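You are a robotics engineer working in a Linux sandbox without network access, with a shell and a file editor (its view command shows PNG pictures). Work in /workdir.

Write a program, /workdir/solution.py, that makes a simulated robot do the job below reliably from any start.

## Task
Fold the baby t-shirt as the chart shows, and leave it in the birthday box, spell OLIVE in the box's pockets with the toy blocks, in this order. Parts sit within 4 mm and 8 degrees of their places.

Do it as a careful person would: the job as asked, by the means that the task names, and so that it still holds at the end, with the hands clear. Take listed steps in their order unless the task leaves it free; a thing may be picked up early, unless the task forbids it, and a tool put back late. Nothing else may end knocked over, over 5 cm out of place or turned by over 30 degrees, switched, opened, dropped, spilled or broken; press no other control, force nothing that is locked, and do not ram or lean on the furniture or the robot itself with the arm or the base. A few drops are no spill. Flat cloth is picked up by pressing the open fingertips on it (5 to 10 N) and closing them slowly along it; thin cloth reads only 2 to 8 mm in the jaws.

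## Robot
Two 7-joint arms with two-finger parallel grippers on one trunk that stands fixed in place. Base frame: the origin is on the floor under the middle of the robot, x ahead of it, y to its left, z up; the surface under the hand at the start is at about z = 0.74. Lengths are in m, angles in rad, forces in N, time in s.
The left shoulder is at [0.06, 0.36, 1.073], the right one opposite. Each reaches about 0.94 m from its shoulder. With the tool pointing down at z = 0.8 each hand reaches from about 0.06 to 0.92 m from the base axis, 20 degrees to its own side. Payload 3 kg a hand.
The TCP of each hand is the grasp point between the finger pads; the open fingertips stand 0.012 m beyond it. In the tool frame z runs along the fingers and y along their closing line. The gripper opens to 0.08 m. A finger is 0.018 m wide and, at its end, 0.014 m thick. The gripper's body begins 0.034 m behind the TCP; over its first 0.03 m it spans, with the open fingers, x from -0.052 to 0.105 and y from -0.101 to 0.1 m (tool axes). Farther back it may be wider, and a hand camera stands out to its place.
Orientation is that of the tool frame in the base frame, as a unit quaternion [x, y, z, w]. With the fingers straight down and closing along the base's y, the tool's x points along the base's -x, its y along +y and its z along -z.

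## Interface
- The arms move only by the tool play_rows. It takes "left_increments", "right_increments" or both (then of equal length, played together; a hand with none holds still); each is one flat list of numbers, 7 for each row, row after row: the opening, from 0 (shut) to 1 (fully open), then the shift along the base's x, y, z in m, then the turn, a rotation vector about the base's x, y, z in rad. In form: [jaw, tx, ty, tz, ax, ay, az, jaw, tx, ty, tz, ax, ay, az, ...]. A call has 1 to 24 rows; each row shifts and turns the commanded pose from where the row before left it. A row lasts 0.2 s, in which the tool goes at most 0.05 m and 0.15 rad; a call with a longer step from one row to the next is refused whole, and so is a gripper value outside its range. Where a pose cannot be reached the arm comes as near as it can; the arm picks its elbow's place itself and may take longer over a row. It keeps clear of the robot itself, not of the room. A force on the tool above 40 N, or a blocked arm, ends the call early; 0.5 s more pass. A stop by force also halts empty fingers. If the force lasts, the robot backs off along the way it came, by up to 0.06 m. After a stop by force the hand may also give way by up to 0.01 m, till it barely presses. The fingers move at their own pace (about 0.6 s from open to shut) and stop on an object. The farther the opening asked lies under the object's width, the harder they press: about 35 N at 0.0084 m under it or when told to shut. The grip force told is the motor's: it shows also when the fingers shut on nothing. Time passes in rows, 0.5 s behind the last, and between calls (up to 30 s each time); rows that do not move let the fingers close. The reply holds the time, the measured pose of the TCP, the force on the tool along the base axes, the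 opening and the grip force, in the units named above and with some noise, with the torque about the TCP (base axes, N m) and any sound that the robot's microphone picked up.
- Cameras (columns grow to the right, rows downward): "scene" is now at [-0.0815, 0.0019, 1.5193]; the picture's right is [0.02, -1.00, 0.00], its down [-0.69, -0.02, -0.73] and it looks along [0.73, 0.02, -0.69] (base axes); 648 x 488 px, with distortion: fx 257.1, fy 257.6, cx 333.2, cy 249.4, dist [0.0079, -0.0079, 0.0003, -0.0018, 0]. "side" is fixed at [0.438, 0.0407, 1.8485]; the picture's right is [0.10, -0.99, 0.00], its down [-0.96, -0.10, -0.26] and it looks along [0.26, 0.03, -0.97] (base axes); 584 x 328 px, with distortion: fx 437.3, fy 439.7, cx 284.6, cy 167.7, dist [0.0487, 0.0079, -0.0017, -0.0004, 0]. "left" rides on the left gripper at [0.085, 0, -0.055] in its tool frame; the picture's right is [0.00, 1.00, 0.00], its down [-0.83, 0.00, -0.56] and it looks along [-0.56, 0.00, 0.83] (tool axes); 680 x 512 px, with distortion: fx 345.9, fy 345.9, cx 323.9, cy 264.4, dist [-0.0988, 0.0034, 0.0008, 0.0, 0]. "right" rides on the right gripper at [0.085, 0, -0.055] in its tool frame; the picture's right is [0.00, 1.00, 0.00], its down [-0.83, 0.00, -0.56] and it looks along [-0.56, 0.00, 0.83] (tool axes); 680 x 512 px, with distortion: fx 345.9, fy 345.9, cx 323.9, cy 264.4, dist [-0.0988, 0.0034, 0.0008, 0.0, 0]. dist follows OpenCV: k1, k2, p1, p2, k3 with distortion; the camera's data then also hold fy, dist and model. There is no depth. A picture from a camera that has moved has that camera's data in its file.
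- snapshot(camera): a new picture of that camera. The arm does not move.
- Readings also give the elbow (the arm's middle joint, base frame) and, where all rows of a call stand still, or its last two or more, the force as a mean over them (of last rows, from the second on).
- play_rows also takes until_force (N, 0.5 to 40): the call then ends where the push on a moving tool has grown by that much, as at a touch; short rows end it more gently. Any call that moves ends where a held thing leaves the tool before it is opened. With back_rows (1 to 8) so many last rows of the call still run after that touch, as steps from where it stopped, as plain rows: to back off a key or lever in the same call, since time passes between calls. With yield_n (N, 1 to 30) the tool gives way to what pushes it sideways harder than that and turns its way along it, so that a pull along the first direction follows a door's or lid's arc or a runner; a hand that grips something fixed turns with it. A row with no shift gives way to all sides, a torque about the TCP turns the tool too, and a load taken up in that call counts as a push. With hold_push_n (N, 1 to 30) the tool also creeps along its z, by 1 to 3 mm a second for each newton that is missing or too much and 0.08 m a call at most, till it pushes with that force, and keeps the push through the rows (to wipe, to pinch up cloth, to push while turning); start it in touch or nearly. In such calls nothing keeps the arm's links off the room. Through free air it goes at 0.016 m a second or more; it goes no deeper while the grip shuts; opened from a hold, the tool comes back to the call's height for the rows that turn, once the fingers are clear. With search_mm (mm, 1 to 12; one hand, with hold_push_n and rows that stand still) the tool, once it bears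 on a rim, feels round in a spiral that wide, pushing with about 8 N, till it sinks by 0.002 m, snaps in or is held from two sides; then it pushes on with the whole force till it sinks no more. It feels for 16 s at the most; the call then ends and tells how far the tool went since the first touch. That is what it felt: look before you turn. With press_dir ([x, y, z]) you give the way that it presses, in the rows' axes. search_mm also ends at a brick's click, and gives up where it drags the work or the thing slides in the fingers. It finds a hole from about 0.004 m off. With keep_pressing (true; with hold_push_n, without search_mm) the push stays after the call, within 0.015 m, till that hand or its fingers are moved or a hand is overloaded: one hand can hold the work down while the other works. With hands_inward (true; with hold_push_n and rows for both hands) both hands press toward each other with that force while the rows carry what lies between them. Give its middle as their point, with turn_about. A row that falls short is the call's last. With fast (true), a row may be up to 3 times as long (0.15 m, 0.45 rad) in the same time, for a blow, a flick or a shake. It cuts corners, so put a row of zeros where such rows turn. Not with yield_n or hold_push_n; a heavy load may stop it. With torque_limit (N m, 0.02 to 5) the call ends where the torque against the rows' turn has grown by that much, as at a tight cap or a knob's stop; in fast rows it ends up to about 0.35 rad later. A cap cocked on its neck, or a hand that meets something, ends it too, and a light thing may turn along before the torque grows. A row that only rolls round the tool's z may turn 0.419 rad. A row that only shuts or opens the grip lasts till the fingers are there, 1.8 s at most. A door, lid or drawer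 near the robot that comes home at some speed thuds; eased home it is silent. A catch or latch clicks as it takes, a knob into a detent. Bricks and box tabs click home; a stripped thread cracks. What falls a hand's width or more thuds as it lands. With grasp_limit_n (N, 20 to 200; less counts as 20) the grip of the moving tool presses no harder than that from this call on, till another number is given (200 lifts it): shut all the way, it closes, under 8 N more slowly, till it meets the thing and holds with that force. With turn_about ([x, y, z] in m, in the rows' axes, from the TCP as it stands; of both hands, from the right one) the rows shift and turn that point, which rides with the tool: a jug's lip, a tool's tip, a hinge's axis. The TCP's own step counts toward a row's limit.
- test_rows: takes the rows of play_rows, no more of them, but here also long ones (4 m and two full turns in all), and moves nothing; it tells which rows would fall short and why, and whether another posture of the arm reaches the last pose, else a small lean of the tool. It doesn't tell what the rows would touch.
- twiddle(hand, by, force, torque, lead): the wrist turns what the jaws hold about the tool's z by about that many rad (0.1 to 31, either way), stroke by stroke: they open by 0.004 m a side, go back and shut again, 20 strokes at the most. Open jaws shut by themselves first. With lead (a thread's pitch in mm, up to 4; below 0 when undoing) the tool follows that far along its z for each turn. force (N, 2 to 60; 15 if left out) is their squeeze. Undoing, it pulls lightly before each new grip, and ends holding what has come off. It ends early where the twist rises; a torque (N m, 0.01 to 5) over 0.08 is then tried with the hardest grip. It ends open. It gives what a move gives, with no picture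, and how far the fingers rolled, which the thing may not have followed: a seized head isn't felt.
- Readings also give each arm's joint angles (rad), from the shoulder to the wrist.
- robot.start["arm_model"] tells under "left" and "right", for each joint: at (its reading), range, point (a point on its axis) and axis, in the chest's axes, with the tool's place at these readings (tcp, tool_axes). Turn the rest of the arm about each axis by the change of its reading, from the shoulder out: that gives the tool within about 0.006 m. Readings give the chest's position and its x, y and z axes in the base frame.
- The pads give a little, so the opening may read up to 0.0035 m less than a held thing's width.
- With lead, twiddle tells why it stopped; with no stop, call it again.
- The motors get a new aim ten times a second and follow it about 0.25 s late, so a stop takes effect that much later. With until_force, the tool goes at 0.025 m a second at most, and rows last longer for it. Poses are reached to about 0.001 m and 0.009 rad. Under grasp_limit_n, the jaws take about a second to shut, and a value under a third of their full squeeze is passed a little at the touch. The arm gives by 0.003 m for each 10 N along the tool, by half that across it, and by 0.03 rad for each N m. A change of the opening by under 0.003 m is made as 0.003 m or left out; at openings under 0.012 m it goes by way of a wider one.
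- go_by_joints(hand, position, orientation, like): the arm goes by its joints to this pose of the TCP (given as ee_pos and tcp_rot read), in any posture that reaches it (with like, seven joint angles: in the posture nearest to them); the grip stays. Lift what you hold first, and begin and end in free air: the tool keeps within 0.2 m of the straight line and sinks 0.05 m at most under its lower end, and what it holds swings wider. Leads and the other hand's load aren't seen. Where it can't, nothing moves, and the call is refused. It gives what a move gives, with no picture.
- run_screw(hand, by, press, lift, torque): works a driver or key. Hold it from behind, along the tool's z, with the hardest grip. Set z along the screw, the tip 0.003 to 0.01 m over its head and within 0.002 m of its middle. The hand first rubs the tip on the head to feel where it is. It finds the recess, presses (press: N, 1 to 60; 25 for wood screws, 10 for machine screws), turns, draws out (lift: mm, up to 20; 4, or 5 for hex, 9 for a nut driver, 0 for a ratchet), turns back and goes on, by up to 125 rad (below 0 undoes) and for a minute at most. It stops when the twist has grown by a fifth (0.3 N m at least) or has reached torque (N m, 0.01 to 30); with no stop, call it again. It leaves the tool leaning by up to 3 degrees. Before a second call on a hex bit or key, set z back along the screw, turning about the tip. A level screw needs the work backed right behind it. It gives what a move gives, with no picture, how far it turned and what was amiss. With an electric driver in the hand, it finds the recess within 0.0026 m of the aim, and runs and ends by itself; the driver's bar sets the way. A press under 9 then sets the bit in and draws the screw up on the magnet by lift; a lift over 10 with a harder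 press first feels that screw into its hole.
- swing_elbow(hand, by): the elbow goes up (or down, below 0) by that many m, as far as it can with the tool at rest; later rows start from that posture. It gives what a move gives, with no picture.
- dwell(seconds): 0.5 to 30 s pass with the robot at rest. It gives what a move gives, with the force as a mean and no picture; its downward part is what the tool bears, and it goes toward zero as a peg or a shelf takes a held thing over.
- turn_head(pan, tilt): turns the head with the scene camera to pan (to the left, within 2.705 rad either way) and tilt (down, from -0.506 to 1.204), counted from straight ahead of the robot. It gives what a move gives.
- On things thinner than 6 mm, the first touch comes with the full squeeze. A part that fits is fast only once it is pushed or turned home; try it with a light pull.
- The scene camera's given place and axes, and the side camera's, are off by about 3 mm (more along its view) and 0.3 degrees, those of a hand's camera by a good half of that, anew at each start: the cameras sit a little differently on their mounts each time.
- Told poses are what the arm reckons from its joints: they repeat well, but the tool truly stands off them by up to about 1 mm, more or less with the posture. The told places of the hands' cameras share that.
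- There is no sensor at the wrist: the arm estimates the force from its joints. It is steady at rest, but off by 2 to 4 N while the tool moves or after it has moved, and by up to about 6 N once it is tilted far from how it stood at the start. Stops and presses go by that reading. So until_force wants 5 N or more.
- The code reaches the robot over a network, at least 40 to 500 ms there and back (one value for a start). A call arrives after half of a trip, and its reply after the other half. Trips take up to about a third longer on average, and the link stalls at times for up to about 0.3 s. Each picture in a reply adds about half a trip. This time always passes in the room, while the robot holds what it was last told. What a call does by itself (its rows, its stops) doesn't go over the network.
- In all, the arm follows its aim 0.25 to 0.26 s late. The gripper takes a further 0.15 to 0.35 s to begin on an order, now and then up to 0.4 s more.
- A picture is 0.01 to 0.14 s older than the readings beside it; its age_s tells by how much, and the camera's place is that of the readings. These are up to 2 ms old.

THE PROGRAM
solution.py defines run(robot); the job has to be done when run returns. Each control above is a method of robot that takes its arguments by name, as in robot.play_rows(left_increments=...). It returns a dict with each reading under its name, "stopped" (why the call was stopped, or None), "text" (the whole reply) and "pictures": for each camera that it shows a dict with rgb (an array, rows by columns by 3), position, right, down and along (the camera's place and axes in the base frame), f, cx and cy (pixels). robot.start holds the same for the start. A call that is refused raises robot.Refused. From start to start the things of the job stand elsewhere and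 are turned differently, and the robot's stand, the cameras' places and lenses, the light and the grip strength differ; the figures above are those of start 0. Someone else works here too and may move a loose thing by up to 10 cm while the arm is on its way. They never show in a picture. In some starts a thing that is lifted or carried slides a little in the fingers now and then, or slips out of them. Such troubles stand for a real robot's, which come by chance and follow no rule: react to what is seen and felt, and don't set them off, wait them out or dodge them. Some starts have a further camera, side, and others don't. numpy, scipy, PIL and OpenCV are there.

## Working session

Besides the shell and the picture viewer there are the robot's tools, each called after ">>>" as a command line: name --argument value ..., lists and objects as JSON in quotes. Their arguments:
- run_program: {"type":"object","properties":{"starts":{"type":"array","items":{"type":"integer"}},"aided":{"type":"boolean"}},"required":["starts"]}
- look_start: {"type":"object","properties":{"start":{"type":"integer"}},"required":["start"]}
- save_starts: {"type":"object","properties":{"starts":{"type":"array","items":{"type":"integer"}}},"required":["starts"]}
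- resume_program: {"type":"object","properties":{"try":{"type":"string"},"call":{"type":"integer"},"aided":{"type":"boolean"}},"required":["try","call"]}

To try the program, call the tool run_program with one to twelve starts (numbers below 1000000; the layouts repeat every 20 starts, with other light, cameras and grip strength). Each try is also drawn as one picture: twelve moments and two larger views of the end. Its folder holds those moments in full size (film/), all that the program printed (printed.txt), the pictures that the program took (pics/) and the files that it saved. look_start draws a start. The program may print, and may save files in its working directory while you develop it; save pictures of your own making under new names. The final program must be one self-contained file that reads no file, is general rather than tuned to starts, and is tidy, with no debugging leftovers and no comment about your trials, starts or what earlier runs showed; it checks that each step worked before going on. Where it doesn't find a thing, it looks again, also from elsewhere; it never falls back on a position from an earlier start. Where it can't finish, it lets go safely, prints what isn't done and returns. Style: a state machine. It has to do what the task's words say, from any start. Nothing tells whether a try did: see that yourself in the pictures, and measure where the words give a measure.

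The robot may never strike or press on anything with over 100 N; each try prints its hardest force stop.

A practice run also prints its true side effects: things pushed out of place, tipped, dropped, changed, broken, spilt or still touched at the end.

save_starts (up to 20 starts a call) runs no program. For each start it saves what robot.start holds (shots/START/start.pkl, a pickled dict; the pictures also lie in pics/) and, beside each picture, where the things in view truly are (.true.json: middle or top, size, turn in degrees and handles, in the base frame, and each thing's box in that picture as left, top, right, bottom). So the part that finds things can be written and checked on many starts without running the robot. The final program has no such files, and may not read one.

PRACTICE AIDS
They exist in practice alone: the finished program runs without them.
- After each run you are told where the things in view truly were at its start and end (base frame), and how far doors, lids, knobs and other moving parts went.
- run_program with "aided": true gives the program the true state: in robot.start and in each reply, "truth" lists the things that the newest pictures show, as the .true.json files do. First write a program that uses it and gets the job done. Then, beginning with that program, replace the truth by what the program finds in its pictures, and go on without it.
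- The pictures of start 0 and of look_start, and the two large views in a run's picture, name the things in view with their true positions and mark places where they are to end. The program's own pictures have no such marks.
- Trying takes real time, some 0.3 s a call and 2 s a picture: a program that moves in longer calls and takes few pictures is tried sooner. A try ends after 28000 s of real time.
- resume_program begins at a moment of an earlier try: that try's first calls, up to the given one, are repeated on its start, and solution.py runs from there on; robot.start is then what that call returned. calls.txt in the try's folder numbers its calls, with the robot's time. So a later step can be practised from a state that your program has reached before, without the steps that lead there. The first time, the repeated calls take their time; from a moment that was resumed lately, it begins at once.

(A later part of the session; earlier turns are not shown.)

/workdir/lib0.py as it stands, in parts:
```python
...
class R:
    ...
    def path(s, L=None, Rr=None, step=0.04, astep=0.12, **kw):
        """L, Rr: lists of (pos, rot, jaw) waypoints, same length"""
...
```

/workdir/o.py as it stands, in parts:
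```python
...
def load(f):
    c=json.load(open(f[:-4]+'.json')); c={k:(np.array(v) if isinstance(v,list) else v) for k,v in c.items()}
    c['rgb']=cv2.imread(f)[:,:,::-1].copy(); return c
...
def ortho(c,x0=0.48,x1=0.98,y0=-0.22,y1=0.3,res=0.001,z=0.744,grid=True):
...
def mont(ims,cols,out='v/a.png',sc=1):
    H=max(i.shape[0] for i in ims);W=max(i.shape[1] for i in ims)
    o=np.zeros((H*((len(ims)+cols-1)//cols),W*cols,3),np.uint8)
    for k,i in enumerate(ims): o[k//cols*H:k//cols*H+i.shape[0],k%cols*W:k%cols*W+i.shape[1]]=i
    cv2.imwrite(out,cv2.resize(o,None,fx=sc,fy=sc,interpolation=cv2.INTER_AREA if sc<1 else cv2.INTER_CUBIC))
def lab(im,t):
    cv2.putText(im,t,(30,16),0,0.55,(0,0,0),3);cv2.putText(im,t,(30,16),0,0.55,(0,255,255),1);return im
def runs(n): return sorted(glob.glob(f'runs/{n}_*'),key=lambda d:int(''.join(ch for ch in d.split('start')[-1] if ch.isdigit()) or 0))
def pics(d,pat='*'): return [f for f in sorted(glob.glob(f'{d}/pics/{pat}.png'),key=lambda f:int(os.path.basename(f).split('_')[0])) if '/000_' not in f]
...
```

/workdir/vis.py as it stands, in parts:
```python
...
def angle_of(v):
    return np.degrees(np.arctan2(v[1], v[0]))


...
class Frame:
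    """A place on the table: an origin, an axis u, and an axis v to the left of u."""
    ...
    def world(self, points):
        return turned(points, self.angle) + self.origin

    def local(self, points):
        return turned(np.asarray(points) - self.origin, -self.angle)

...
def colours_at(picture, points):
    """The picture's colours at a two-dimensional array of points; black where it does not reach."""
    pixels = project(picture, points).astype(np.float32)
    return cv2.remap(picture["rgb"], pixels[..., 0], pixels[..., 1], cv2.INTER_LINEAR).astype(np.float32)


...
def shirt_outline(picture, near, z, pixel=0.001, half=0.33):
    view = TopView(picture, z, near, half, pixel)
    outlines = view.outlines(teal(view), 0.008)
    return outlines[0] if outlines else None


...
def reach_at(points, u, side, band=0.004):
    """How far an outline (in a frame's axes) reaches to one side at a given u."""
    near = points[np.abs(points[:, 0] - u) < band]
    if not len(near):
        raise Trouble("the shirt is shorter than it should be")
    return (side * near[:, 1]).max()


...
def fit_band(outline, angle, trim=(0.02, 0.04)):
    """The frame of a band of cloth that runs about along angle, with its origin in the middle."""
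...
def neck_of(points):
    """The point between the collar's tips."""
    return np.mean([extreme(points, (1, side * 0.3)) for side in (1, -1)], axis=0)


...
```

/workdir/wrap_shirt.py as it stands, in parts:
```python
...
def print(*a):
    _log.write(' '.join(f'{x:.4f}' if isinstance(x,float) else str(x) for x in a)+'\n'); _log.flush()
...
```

```bash
cd /workdir && cat fin3.py; cat src/b_shirt_vision.py; for k in 32 33 40; do awk '/survey/{exit} {print}' runs/039_start$k/printed.txt | tr '\n' ' ' | sed -E 's/[0-9]+ s: //g'; echo; done; ls runs/039_start40
```

```text
import o,sys,cv2,numpy as np,glob
# last hand picture of runs a..b in the box
ims=[]
for r in range(int(sys.argv[1]),int(sys.argv[2])+1):
  for d in o.runs('%03d'%r):
    k=d.split('start')[-1]; fs=[f for f in o.pics(d) if 'right' in f]
    if not fs: continue
    y=-0.2*(int(k)%20==9); res=0.0007
    im=o.ortho(o.load(fs[-1]),x0=0.56,x1=0.82,y0=-0.41+y,y1=-0.16+y,res=res,z=0.757,grid=False)
    ims.append(o.lab(cv2.convertScaleAbs(im,alpha=1.5,beta=-30),f'{r} s{k}'))
o.mont(ims,4)
# ---------------------------------------------------------------- seeing the shirt

# The flat shirt's left half: u runs from the hem to the collar, whose tips lie at u = 0.
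SHIRT_HALF = np.array([[-0.012, 0.0], [-0.008, 0.028], [0.0, 0.042], [-0.022, 0.075], [-0.073, 0.205],
                       [-0.146, 0.172], [-0.141, 0.131], [-0.340, 0.124], [-0.340, 0.0]])
SHIRT_LENGTH = 0.34


def along_polygon(corners, spacing=0.005):
    return np.concatenate([np.linspace(a, b, int(np.linalg.norm(b - a) / spacing) + 1, endpoint=False)
                           for a, b in zip(corners, corners[1:])])


SHIRT_EDGE = np.concatenate([along_polygon(SHIRT_HALF), along_polygon(SHIRT_HALF * [1, -1])])


def teal(view):
    return opened((view.g - view.r > 0.07) & (np.abs(view.b - view.g) < 0.065), 3)


def shirt_outline(picture, near, z, pixel=0.001, half=0.33):
    view = TopView(picture, z, near, half, pixel)
    outlines = view.outlines(teal(view), 0.008)
    return outlines[0] if outlines else None


def print_middle(picture, outline, z):
    """The middle of the print on the shirt's front, or None if it does not show."""
    view = TopView(picture, z, middle_of(outline), 0.25)
    cells = np.round((outline - view.corner) / view.pixel).astype(np.int32)[:, ::-1]
    inside = cv2.erode(cv2.fillPoly(np.zeros(view.seen.shape, np.uint8), [cells], 1), np.ones((13, 13))) > 0
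    red = view.image[..., 0]
    marks = view.places[inside & ~teal(view) & (red > 1.7 * np.median(red[inside]))]
    return np.percentile(marks, (2, 98), axis=0).mean(0) if len(marks) > 400 else None


def table_edge(picture, y):
    """The x at which the wood begins, or None."""
    view = TopView(picture, TABLE, (0.55, y), (0.2, 0.25), 0.002)
    wood = (view.r - view.b > 0.035) & (view.r > view.g)
    floor = view.seen & (view.b > view.r - 0.01) & (view.g - view.r < 0.05)
    steps = np.array([(wood[k:k + 6].mean(0) * floor[k - 6:k].mean(0)).mean() for k in range(6, len(wood) - 6)])
    return view.places[6 + np.argmax(steps), 0, 0] if steps.max() > 0.15 else None


def fit_shirt(outline, edge, template, angles):
    """Lays the flat shirt's edge on an outline; gives its frame and the share of the edge that fits."""
    tree = cKDTree(outline)

    def misses(x):
        points = Frame(x[:2], x[2]).world(template)
        return np.where(points[:, 0] > edge + 0.005, tree.query(points)[0], 0.004)

    def share(x):
        on_table = Frame(x[:2], x[2]).world(template)[:, 0] > edge + 0.005
        return (misses(x)[on_table] < 0.007).sum() / max(on_table.sum(), 0.7 * len(template))

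    fits = []
    for angle, v in product(angles, (-0.03, 0, 0.03)):
        x = np.append(middle_of(outline) + turned([SHIRT_LENGTH / 2, v], angle), angle)
        for scale in (0.02, 0.003):
            x = least_squares(misses, x, loss="cauchy", f_scale=scale, x_scale=[0.01, 0.01, 3],
                              diff_step=1e-3, max_nfev=25).x
        fits.append(x)
    best = max(fits, key=share)
    return Frame(best[:2], wrapped(best[2], 90)), share(best)


def reach_at(points, u, side, band=0.004):
    """How far an outline (in a frame's axes) reaches to one side at a given u."""
    near = points[np.abs(points[:, 0] - u) < band]
    if not len(near):
        raise Trouble("the shirt is shorter than it should be")
    return (side * near[:, 1]).max()


def end_at(points, v, side):
    """How far an outline (in a frame's axes) reaches ahead (side 1) or back (-1) at a given v."""
    return side * reach_at(points[:, ::-1], v, side)


def fit_band(outline, angle, trim=(0.02, 0.04)):
    """The frame of a band of cloth that runs about along angle, with its origin in the middle."""
    frame = Frame(middle_of(outline), angle)
    for _ in range(3):
        points = frame.local(outline)
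        stations = np.linspace(points[:, 0].min() + trim[0], points[:, 0].max() - trim[1], 20)
        middles = [(reach_at(points, u, 1) - reach_at(points, u, -1)) / 2 for u in stations]
        slope, offset = np.polyfit(stations, middles, 1)
        frame = Frame(frame.world([0, offset]), frame.angle + np.degrees(np.arctan(slope)))
    return frame


def widths_of(points):
    """A band's widths from its shoulders to its other end."""
    stations = np.linspace(points[:, 0].max() - 0.04, points[:, 0].min() + 0.015, 7)
    return np.array([reach_at(points, u, 1) + reach_at(points, u, -1) for u in stations])


def neck_of(points):
    """The point between the collar's tips."""
    return np.mean([extreme(points, (1, side * 0.3)) for side in (1, -1)], axis=0)


def find_sides(outline):
    """The pairs of a sleeve's tip and the hem's corner below it that an outline may show, each with its fit."""
    span = SHIRT_HALF[4] - SHIRT_HALF[7]
    along, inward = Frame(SHIRT_HALF[7], angle_of(span)).local(along_polygon(SHIRT_HALF[4:8])).T / np.linalg.norm(span)
    corners = cv2.approxPolyDP(cv2.convexHull(outline.astype(np.float32)), 0.004, True)[:, 0].astype(float)
    tree, found = cKDTree(outline), []
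    for tip, hem in permutations(corners, 2):
        if abs(np.linalg.norm(tip - hem) - np.linalg.norm(span)) < 0.05:
            across = turned(tip - hem, 90)
            across *= np.sign(across @ (middle_of(outline) - hem))
            misses = tree.query(hem + np.outer(along, tip - hem) + np.outer(np.abs(inward), across))[0]
            found.append((np.exp(-(misses / 0.012) ** 2).mean(), tip, hem))
    return sorted(found, key=lambda pair: -pair[0])
open_heap spread turn_shirt spread turn_shirt spread draw_in draw_in check_strip turn_strip turn_strip turn_packet turn_packet smooth check check check     The packet is 15.4 cm wide and 18.4 cm long. 
open_heap spread turn_shirt spread turn_shirt spread turn_shirt spread turn_shirt spread turn_shirt spread turn_shirt spread draw_in draw_in check_strip turn_strip turn_strip turn_packet turn_packet smooth check check     The packet is 14.9 cm wide and 18.2 cm long. 
open_heap spread turn_shirt spread turn_shirt spread draw_in draw_in check_strip turn_strip turn_strip turn_packet turn_packet smooth check check check     The packet is 14.5 cm wide and 18.2 cm long. 
calls.txt
film
film.png
pics
printed.txt
solution.py
```

```bash
cd /workdir && cat > t20.py <<'E'
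import o,sys,re,numpy as np,cv2,vis as S
ims=[]
for d in o.runs(sys.argv[1]):
    k=int(d.split('start')[-1])
    fs=o.pics(d); snaps=[l.split() for l in open(d+'/calls.txt') if 'snapshot' in l]
    T=[float(re.match(r'(\d+) s',l)[1]) for l in open(d+'/printed.txt') if re.match(r'\d+ s: (smooth|survey)',l)]
    t0=[float(re.match(r'(\d+) s',l)[1]) for l in open(d+'/printed.txt') if re.match(r'\d+ s: smooth',l)][-1]
    t1=[t for t in T if t>t0][0]
    sel=[f for f,s in zip(fs,snaps) if t0<float(s[1])<=t1+1 and 'right' in f]
    y=-0.2*(k%20==9); out=[]
    for f in sel:
        p=o.load(f); ol=S.shirt_outline(p,(0.69,-0.3+y),0.756); band=S.fit_band(ol,90,(0.02,0.04)); pts=band.local(ol)
        neck,u=S.neck_of(pts),pts[:,0].min()+0.025
        foot=np.array([u,(S.reach_at(pts,u,1)-S.reach_at(pts,u,-1))/2]); fr=S.Frame(band.world(foot),band.angle+S.angle_of(neck-foot)); sq=fr.local(ol)
        r=cv2.minAreaRect((ol*1000).astype(np.float32))[1]
        out.append(f'[{sq[:,1].min()*1e3:.0f} {sq[:,1].max()*1e3:.0f} L{np.ptp(sq[:,0])*1e3:.0f} rect {min(r):.0f}x{max(r):.0f}]')
        if len(sys.argv)>2 and str(k) in sys.argv[2].split(','):
            ims.append(o.lab(cv2.convertScaleAbs(o.ortho(p,x0=0.58,x1=0.80,y0=-0.41+y,y1=-0.18+y,res=0.00065,z=0.756,grid=False),alpha=1.5,beta=-30),f'{k} '+f[-13:-4]))
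    print(k,*out)
if ims: o.mont(ims,4)
E
python3 t20.py 039 32,40
```

```text
32 [-80 87 L179 rect 161x181] [-80 86 L183 rect 160x184] [-80 83 L184 rect 160x185] [-80 82 L184 rect 160x184]
33 [-78 77 L180 rect 152x181] [-81 74 L182 rect 153x183] [-80 75 L181 rect 153x183]
34 [-73 85 L178 rect 159x177] [-77 84 L182 rect 158x181] [-76 77 L181 rect 151x181]
35 [-78 78 L177 rect 154x178] [-81 76 L179 rect 155x181] [-76 77 L180 rect 153x180]
36 [-73 82 L180 rect 154x179] [-74 80 L182 rect 153x181]
37 [-78 89 L182 rect 155x178] [-75 89 L185 rect 155x180] [-75 79 L185 rect 153x180]
38 [-76 80 L181 rect 151x178] [-75 80 L185 rect 152x182] [-76 77 L185 rect 153x180]
39 [-75 78 L176 rect 151x177] [-78 77 L180 rect 153x181]
40 [-74 96 L188 rect 163x183] [-73 95 L189 rect 162x183] [-73 90 L189 rect 157x183] [-73 89 L188 rect 156x183]
44 [-77 74 L177 rect 152x176] [-78 74 L178 rect 152x178]
50 [-77 76 L178 rect 153x178] [-79 75 L181 rect 152x182]
89 [-73 73 L178 rect 147x178] [-75 73 L181 rect 147x181]
```

View /workdir/v/a.png

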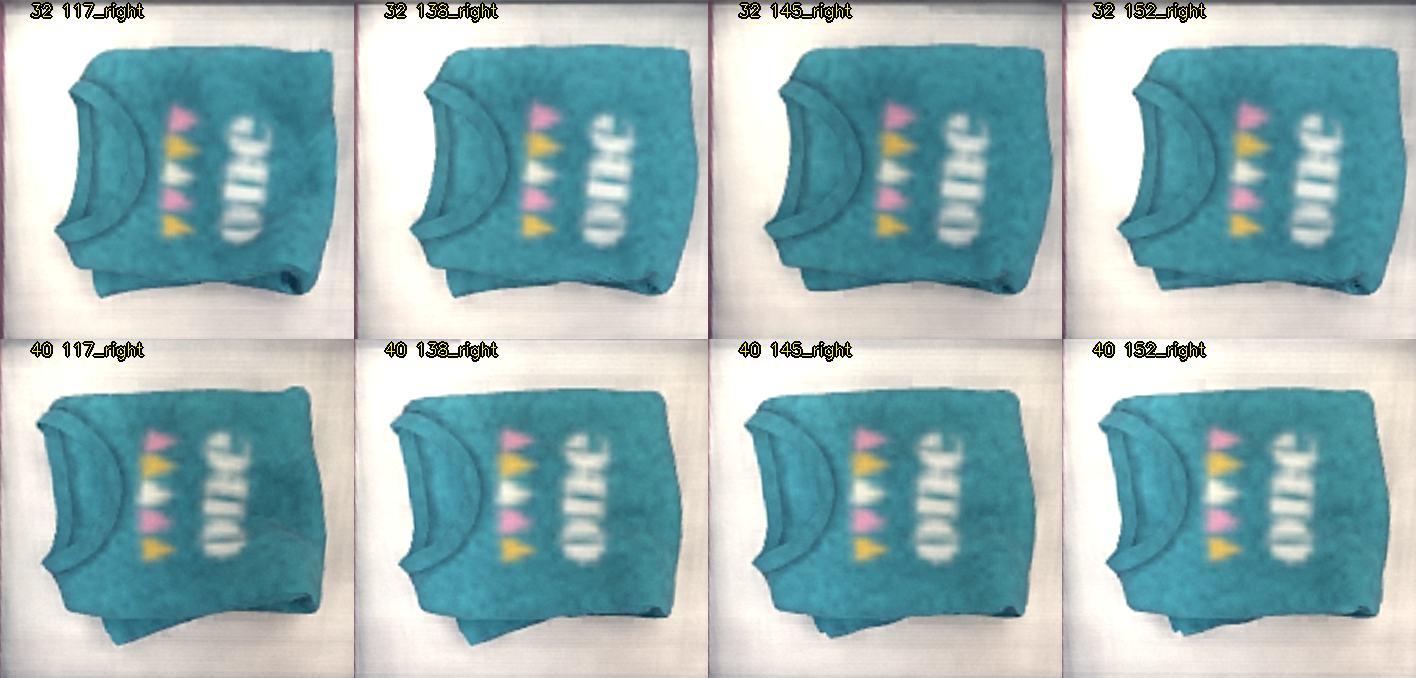

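```bash
cd /workdir && cat > t21.py <<'E'
import o,sys,re,numpy as np,cv2,vis as S
ims=[]
for d in o.runs(sys.argv[1]):
    k=int(d.split('start')[-1])
    if str(k) not in sys.argv[2].split(','): continue
    fs=o.pics(d); snaps=[l.split() for l in open(d+'/calls.txt') if 'snapshot' in l]
    L=[(float(m[1]),m[2]) for l in open(d+'/printed.txt') for m in [re.match(r'(\d+) s: (\w+)',l)] if m]
    def first_after(t): return [f for f,s in zip(fs,snaps) if float(s[1])>=t-0.5][0]
    ts=[t for t,n in L if n=='turn_strip'][-1:]+[t for t,n in L if n=='turn_packet'][-2:]+[t for t,n in L if n=='smooth'][-1:]
    for j,t in enumerate(ts):
        f=first_after(t); p=o.load(f); ol=S.shirt_outline(p,(0.7,p['position'][1]),0.755); 
        fr=S.fit_band(ol,[24,24,-90,90][j],(0.02,0.05)); 
        if j==0: fr=S.Frame(fr.origin,fr.angle)
        u,v=np.meshgrid(np.arange(0.19 if j==0 else 0.11,-0.19 if j==0 else -0.11,-0.0007 if j else -0.0012),np.arange(0.11,-0.11,-0.0007 if j else -0.0012),indexing='ij')
        P=np.dstack([fr.world(np.dstack([u,v])),0*u+0.755]); im=S.colours_at(p,P)[...,::-1]
        ims.append(o.lab(cv2.convertScaleAbs(im,alpha=1.6,beta=-30),f'{k} '+f[-13:-4]))
o.mont(ims,4)
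E
python3 t21.py 039 32,40,34,36
```

```text
(no output)
```

View /workdir/v/a.png

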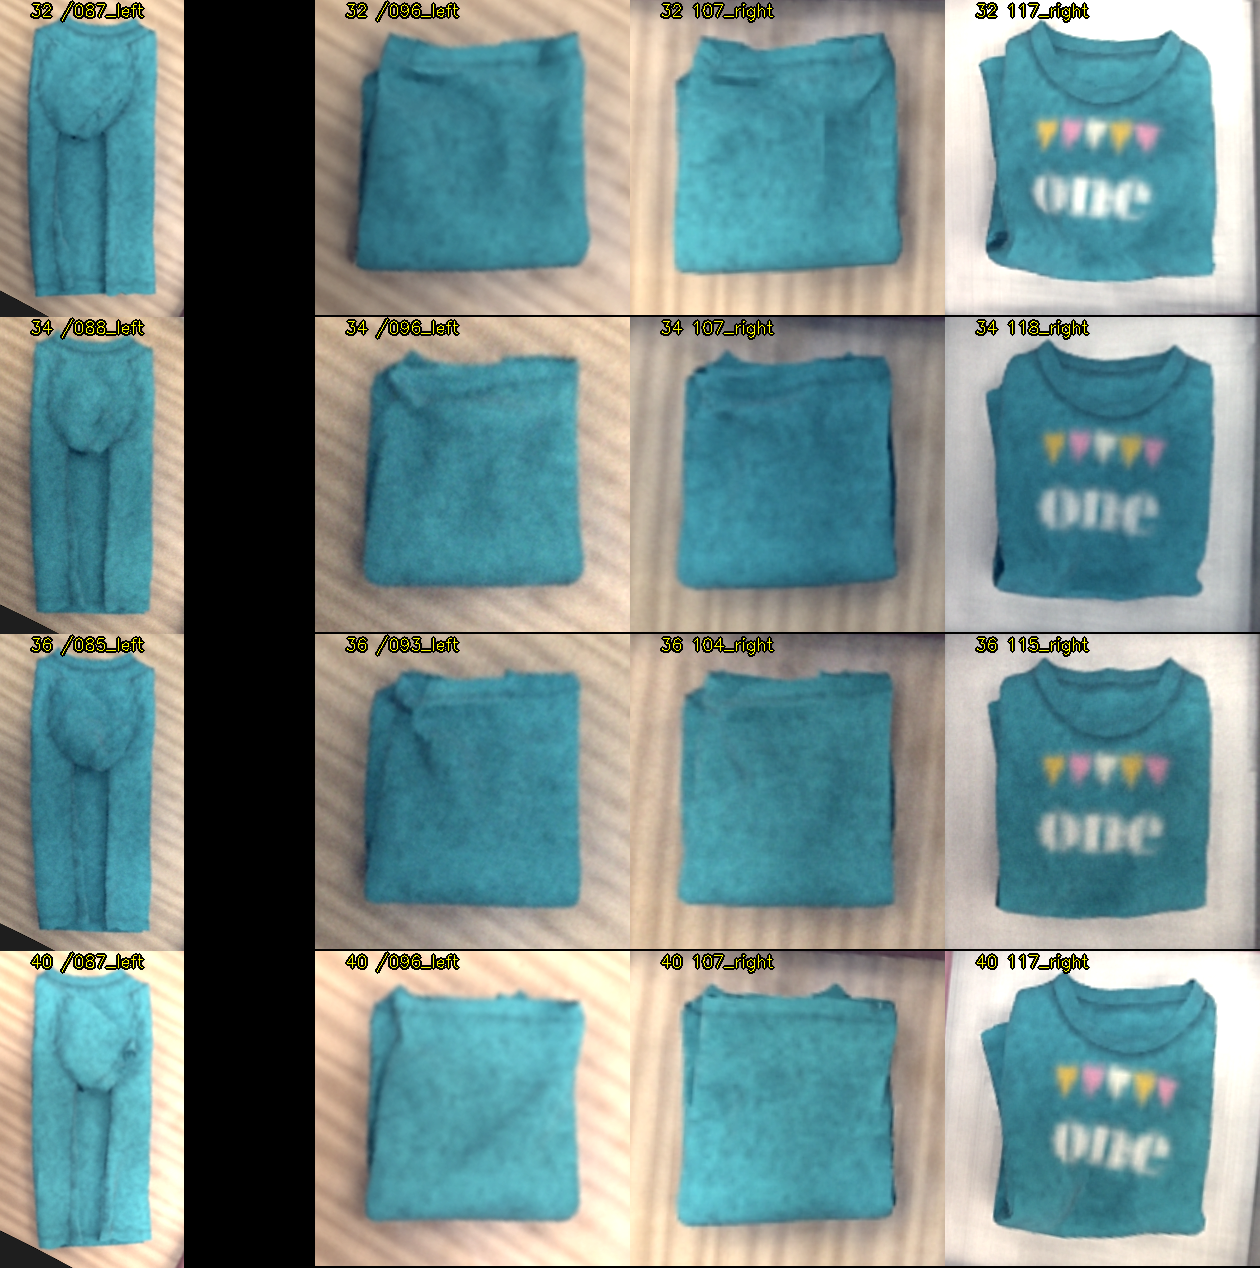

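```bash
cd /workdir && cat > t22.py <<'E'
import o,sys,re,numpy as np,cv2,vis as S
ims=[]
for r in sys.argv[1].split(','):
  for d in o.runs(r):
    k=int(d.split('start')[-1])
    if len(sys.argv)>2 and str(k) not in sys.argv[2].split(','): continue
    fs=o.pics(d); snaps=[l.split() for l in open(d+'/calls.txt') if 'snapshot' in l]
    src=d+'/log.txt' if __import__('os').path.exists(d+'/log.txt') else d+'/printed.txt'
    L=[(float(m[1]),m[2]) for l in open(src) for m in [re.match(r'(\d+) s: (\w+)',l)] if m]
    def first_after(t): return [f for f,s in zip(fs,snaps) if float(s[1])>=t-0.5][0]
    ts=[t for t,n in L if n=='turn_packet'][-1:]+[t for t,n in L if n=='smooth'][-1:]
    two=[]
    for j,t in enumerate(ts):
        f=first_after(t); p=o.load(f); ol=S.shirt_outline(p,(0.7,p['position'][1]),0.755); 
        fr=S.fit_band(ol,[-90,90][j],(0.02,0.05)); 
        u,v=np.meshgrid(np.arange(0.105,-0.105,-0.0008),np.arange(0.1,-0.1,-0.0008)*(1,-1)[j],indexing='ij')
        P=np.dstack([fr.world(np.dstack([u,v])),0*u+0.755]); im=S.colours_at(p,P)[...,::-1]
        g=im[...,1]; m=np.median(g[100:160,100:160]); im=np.clip((im/m-0.45)*230,0,255).astype(np.uint8)
        two.append(im)
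    ims.append(o.lab(np.hstack(two),f'{r} {k}'))
o.mont(ims,3)
E
python3 t22.py 039
```

```text
(no output)
```

View /workdir/v/a.png

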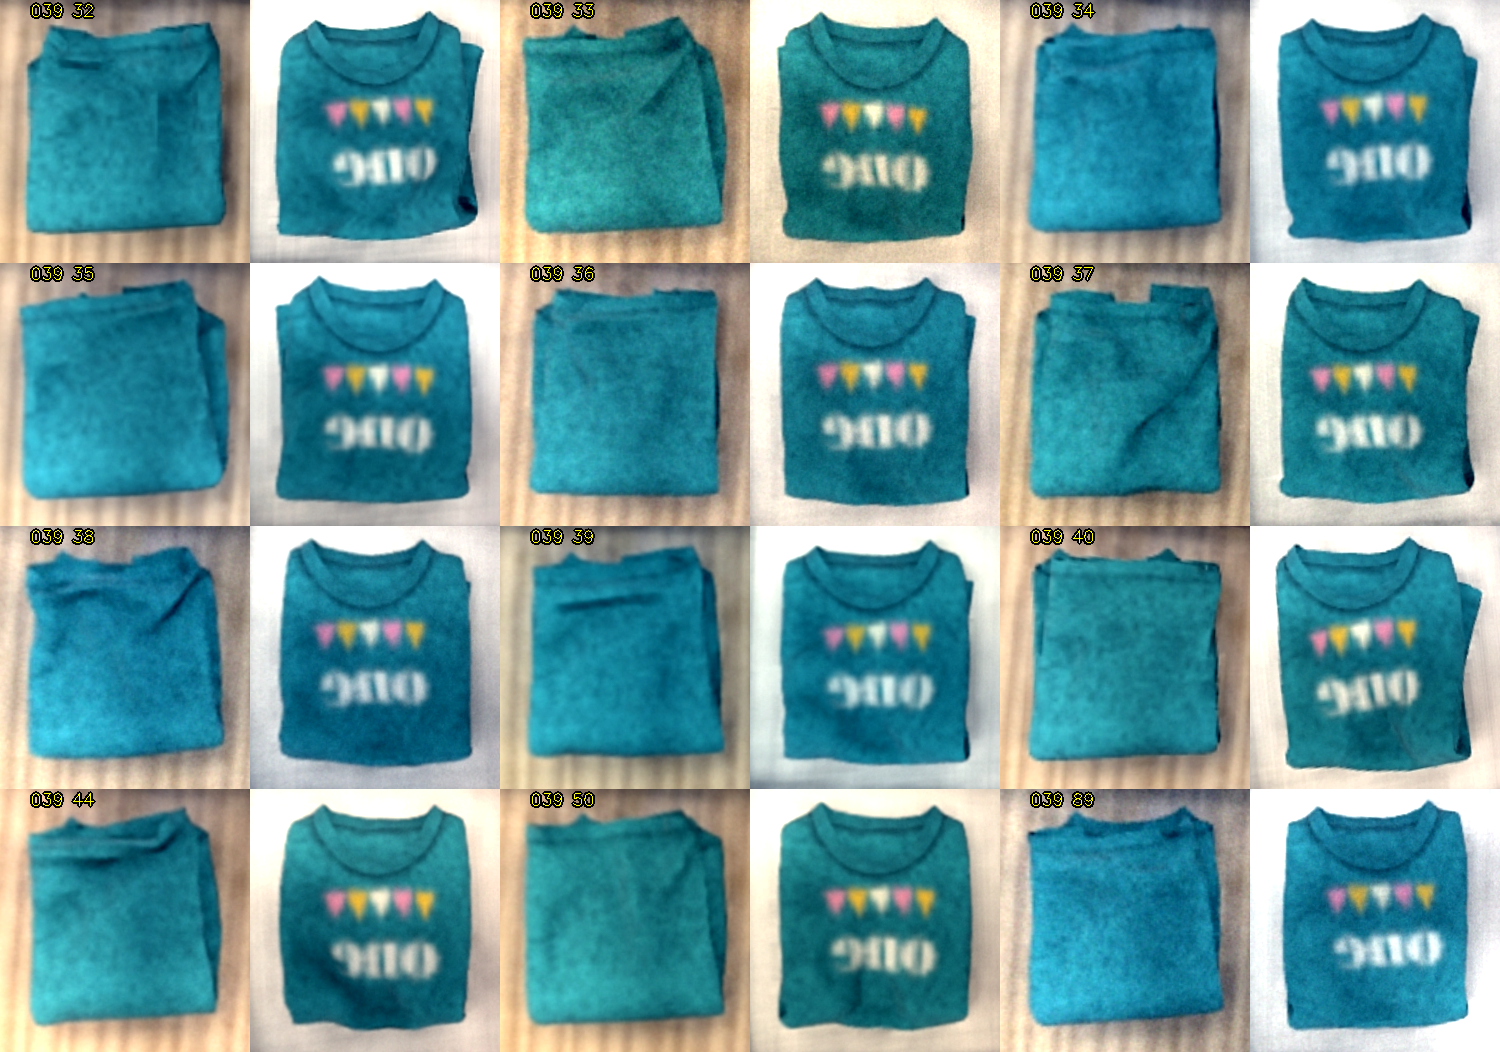

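```bash
cd /workdir && cat > t23.py <<'E'
import o,sys,re,numpy as np,cv2,vis as S,os
ims=[]
for r in sys.argv[1].split(','):
  for d in o.runs(r):
    k=int(d.split('start')[-1])
    fs=o.pics(d); snaps=[l.split() for l in open(d+'/calls.txt') if 'snapshot' in l]
    src=d+'/log.txt' if os.path.exists(d+'/log.txt') else d+'/printed.txt'
    L=[(float(m[1]),m[2]) for l in open(src) for m in [re.match(r'(\d+) s: (\w+)',l)] if m]
    def first_after(t): return [f for f,s in zip(fs,snaps) if float(s[1])>=t-0.5][0]
    i=max(j for j,(t,n) in enumerate(L) if n=='turn_strip')
    f0,f1=first_after(L[i][0]),first_after(L[i+1][0])
    p=o.load(f0); ol=S.shirt_outline(p,(0.7,p['position'][1]),0.748); fr=S.fit_band(ol,24,(0.02,0.04)); pts=fr.local(ol)
    hem=[(S.reach_at(pts,pts[:,0].min()+0.015,s))*1e3 for s in (1,-1)]; sh=[(S.reach_at(pts,pts[:,0].max()-0.045,s))*1e3 for s in (1,-1)]
    fr2=S.Frame(fr.world([pts[:,0].max()-0.09-0.09,0]),fr.angle)
    q=o.load(f1); o2=S.shirt_outline(q,fr2.origin,0.755); p2=fr2.local(o2)
    e=[[S.reach_at(p2,u,s)*1e3 for s in (1,-1)] for u in (0.045,0,-0.06)]
    print(r,k,'org',fr.origin.round(3),'ang %.1f'%fr.angle,'hem',np.round(hem),'sh',np.round(sh),'after',np.round(e).tolist(),'u',np.round([p2[:,0].min()*1e3,p2[:,0].max()*1e3]))
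    u,v=np.meshgrid(np.arange(0.11,-0.11,-0.0008),np.arange(0.1,-0.1,-0.0008),indexing='ij')
    im=S.colours_at(q,np.dstack([fr2.world(np.dstack([u,v])),0*u+0.76]))[...,::-1]
    m=np.median(im[100:160,100:160,1]); im=np.clip((im/m-0.45)*230,0,255).astype(np.uint8)
    for vv in (-0.075,0,0.075): cv2.line(im,(int((0.1-vv)/0.0008),0),(int((0.1-vv)/0.0008),30),(0,0,255),1); cv2.line(im,(int((0.1-vv)/0.0008),250),(int((0.1-vv)/0.0008),275),(0,0,255),1)
    ims.append(o.lab(im,f'{k}'))
o.mont(ims,6)
E
python3 t23.py 039,036
```

```text
039 32 org [0.72  0.015] ang 27.7 hem [70. 77.] sh [72. 77.] after [[82.0, 72.0], [79.0, 72.0], [85.0, 77.0]] u [-81.  84.]
039 33 org [0.718 0.022] ang 25.7 hem [69. 69.] sh [73. 73.] after [[69.0, 81.0], [70.0, 85.0], [69.0, 84.0]] u [-79.  91.]
039 34 org [0.72  0.021] ang 26.1 hem [67. 70.] sh [71. 73.] after [[77.0, 65.0], [79.0, 68.0], [80.0, 73.0]] u [-77.  86.]
039 35 org [0.719 0.025] ang 26.7 hem [71. 72.] sh [73. 75.] after [[67.0, 93.0], [71.0, 92.0], [71.0, 91.0]] u [-77.  94.]
039 36 org [0.723 0.027] ang 26.3 hem [65. 69.] sh [70. 75.] after [[79.0, 66.0], [80.0, 68.0], [77.0, 73.0]] u [-79.  87.]
039 37 org [0.725 0.038] ang 30.0 hem [66. 75.] sh [69. 75.] after [[76.0, 68.0], [78.0, 71.0], [74.0, 75.0]] u [-76.  96.]
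039 38 org [0.714 0.018] ang 26.8 hem [71. 76.] sh [71. 73.] after [[66.0, 78.0], [68.0, 80.0], [74.0, 83.0]] u [-80.  87.]
039 39 org [0.717 0.027] ang 26.9 hem [66. 73.] sh [73. 76.] after [[69.0, 76.0], [71.0, 79.0], [69.0, 84.0]] u [-76.  90.]
039 40 org [0.716 0.009] ang 26.5 hem [66. 72.] sh [69. 71.] after [[80.0, 64.0], [79.0, 64.0], [78.0, 69.0]] u [-76.  87.]
039 44 org [0.712 0.013] ang 25.8 hem [66. 70.] sh [71. 73.] after [[62.0, 80.0], [66.0, 83.0], [64.0, 80.0]] u [-77.  88.]
039 50 org [0.717 0.017] ang 26.5 hem [69. 71.] sh [76. 76.] after [[67.0, 89.0], [70.0, 87.0], [72.0, 85.0]] u [-82.  84.]
039 89 org [ 0.722 -0.09 ] ang 20.0 hem [68. 71.] sh [68. 72.] after [[65.0, 81.0], [69.0, 80.0], [73.0, 80.0]] u [-80.  88.]
036 20 org [0.72  0.021] ang 25.7 hem [66. 71.] sh [72. 75.] after [[75.0, 69.0], [76.0, 69.0], [77.0, 72.0]] u [-76.  92.]
036 21 org [0.723 0.018] ang 26.0 hem [66. 72.] sh [71. 77.] after [[72.0, 75.0], [76.0, 74.0], [73.0, 76.0]] u [-77.  89.]
036 22 org [0.718 0.016] ang 26.2 hem [65. 71.] sh [71. 74.] after [[68.0, 75.0], [72.0, 80.0], [73.0, 79.0]] u [-78.  90.]
036 23 org [0.722 0.027] ang 26.2 hem [70. 72.] sh [76. 76.] after [[66.0, 86.0], [69.0, 85.0], [76.0, 84.0]] u [-80.  92.]
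036 24 org [0.722 0.006] ang 29.9 hem [67. 76.] sh [70. 77.] after [[74.0, 72.0], [77.0, 75.0], [73.0, 79.0]] u [-72.  94.]
036 25 org [0.715 0.02 ] ang 27.2 hem [72. 77.] sh [74. 76.] after [[80.0, 71.0], [80.0, 73.0], [81.0, 81.0]] u [-81.  84.]
036 26 org [0.724 0.02 ] ang 25.9 hem [68. 73.] sh [70. 74.] after [[72.0, 72.0], [74.0, 74.0], [76.0, 78.0]] u [-75.  96.]
036 27 org [0.723 0.02 ] ang 26.8 hem [70. 71.] sh [72. 74.] after [[64.0, 82.0], [67.0, 84.0], [66.0, 83.0]] u [-72.  95.]
036 28 org [0.716 0.011] ang 25.8 hem [69. 72.] sh [73. 75.] after [[69.0, 76.0], [72.0, 77.0], [74.0, 80.0]] u [-79.  90.]
036 30 org [0.721 0.024] ang 26.2 hem [69. 72.] sh [73. 75.] after [[83.0, 70.0], [85.0, 70.0], [83.0, 75.0]] u [-77.  86.]
036 31 org [0.722 0.022] ang 26.3 hem [67. 72.] sh [76. 75.] after [[64.0, 84.0], [68.0, 90.0], [71.0, 83.0]] u [-82.  85.]
036 69 org [ 0.717 -0.085] ang 25.4 hem [69. 70.] sh [73. 73.] after [[71.0, 73.0], [72.0, 75.0], [77.0, 76.0]] u [-78.  88.]
```

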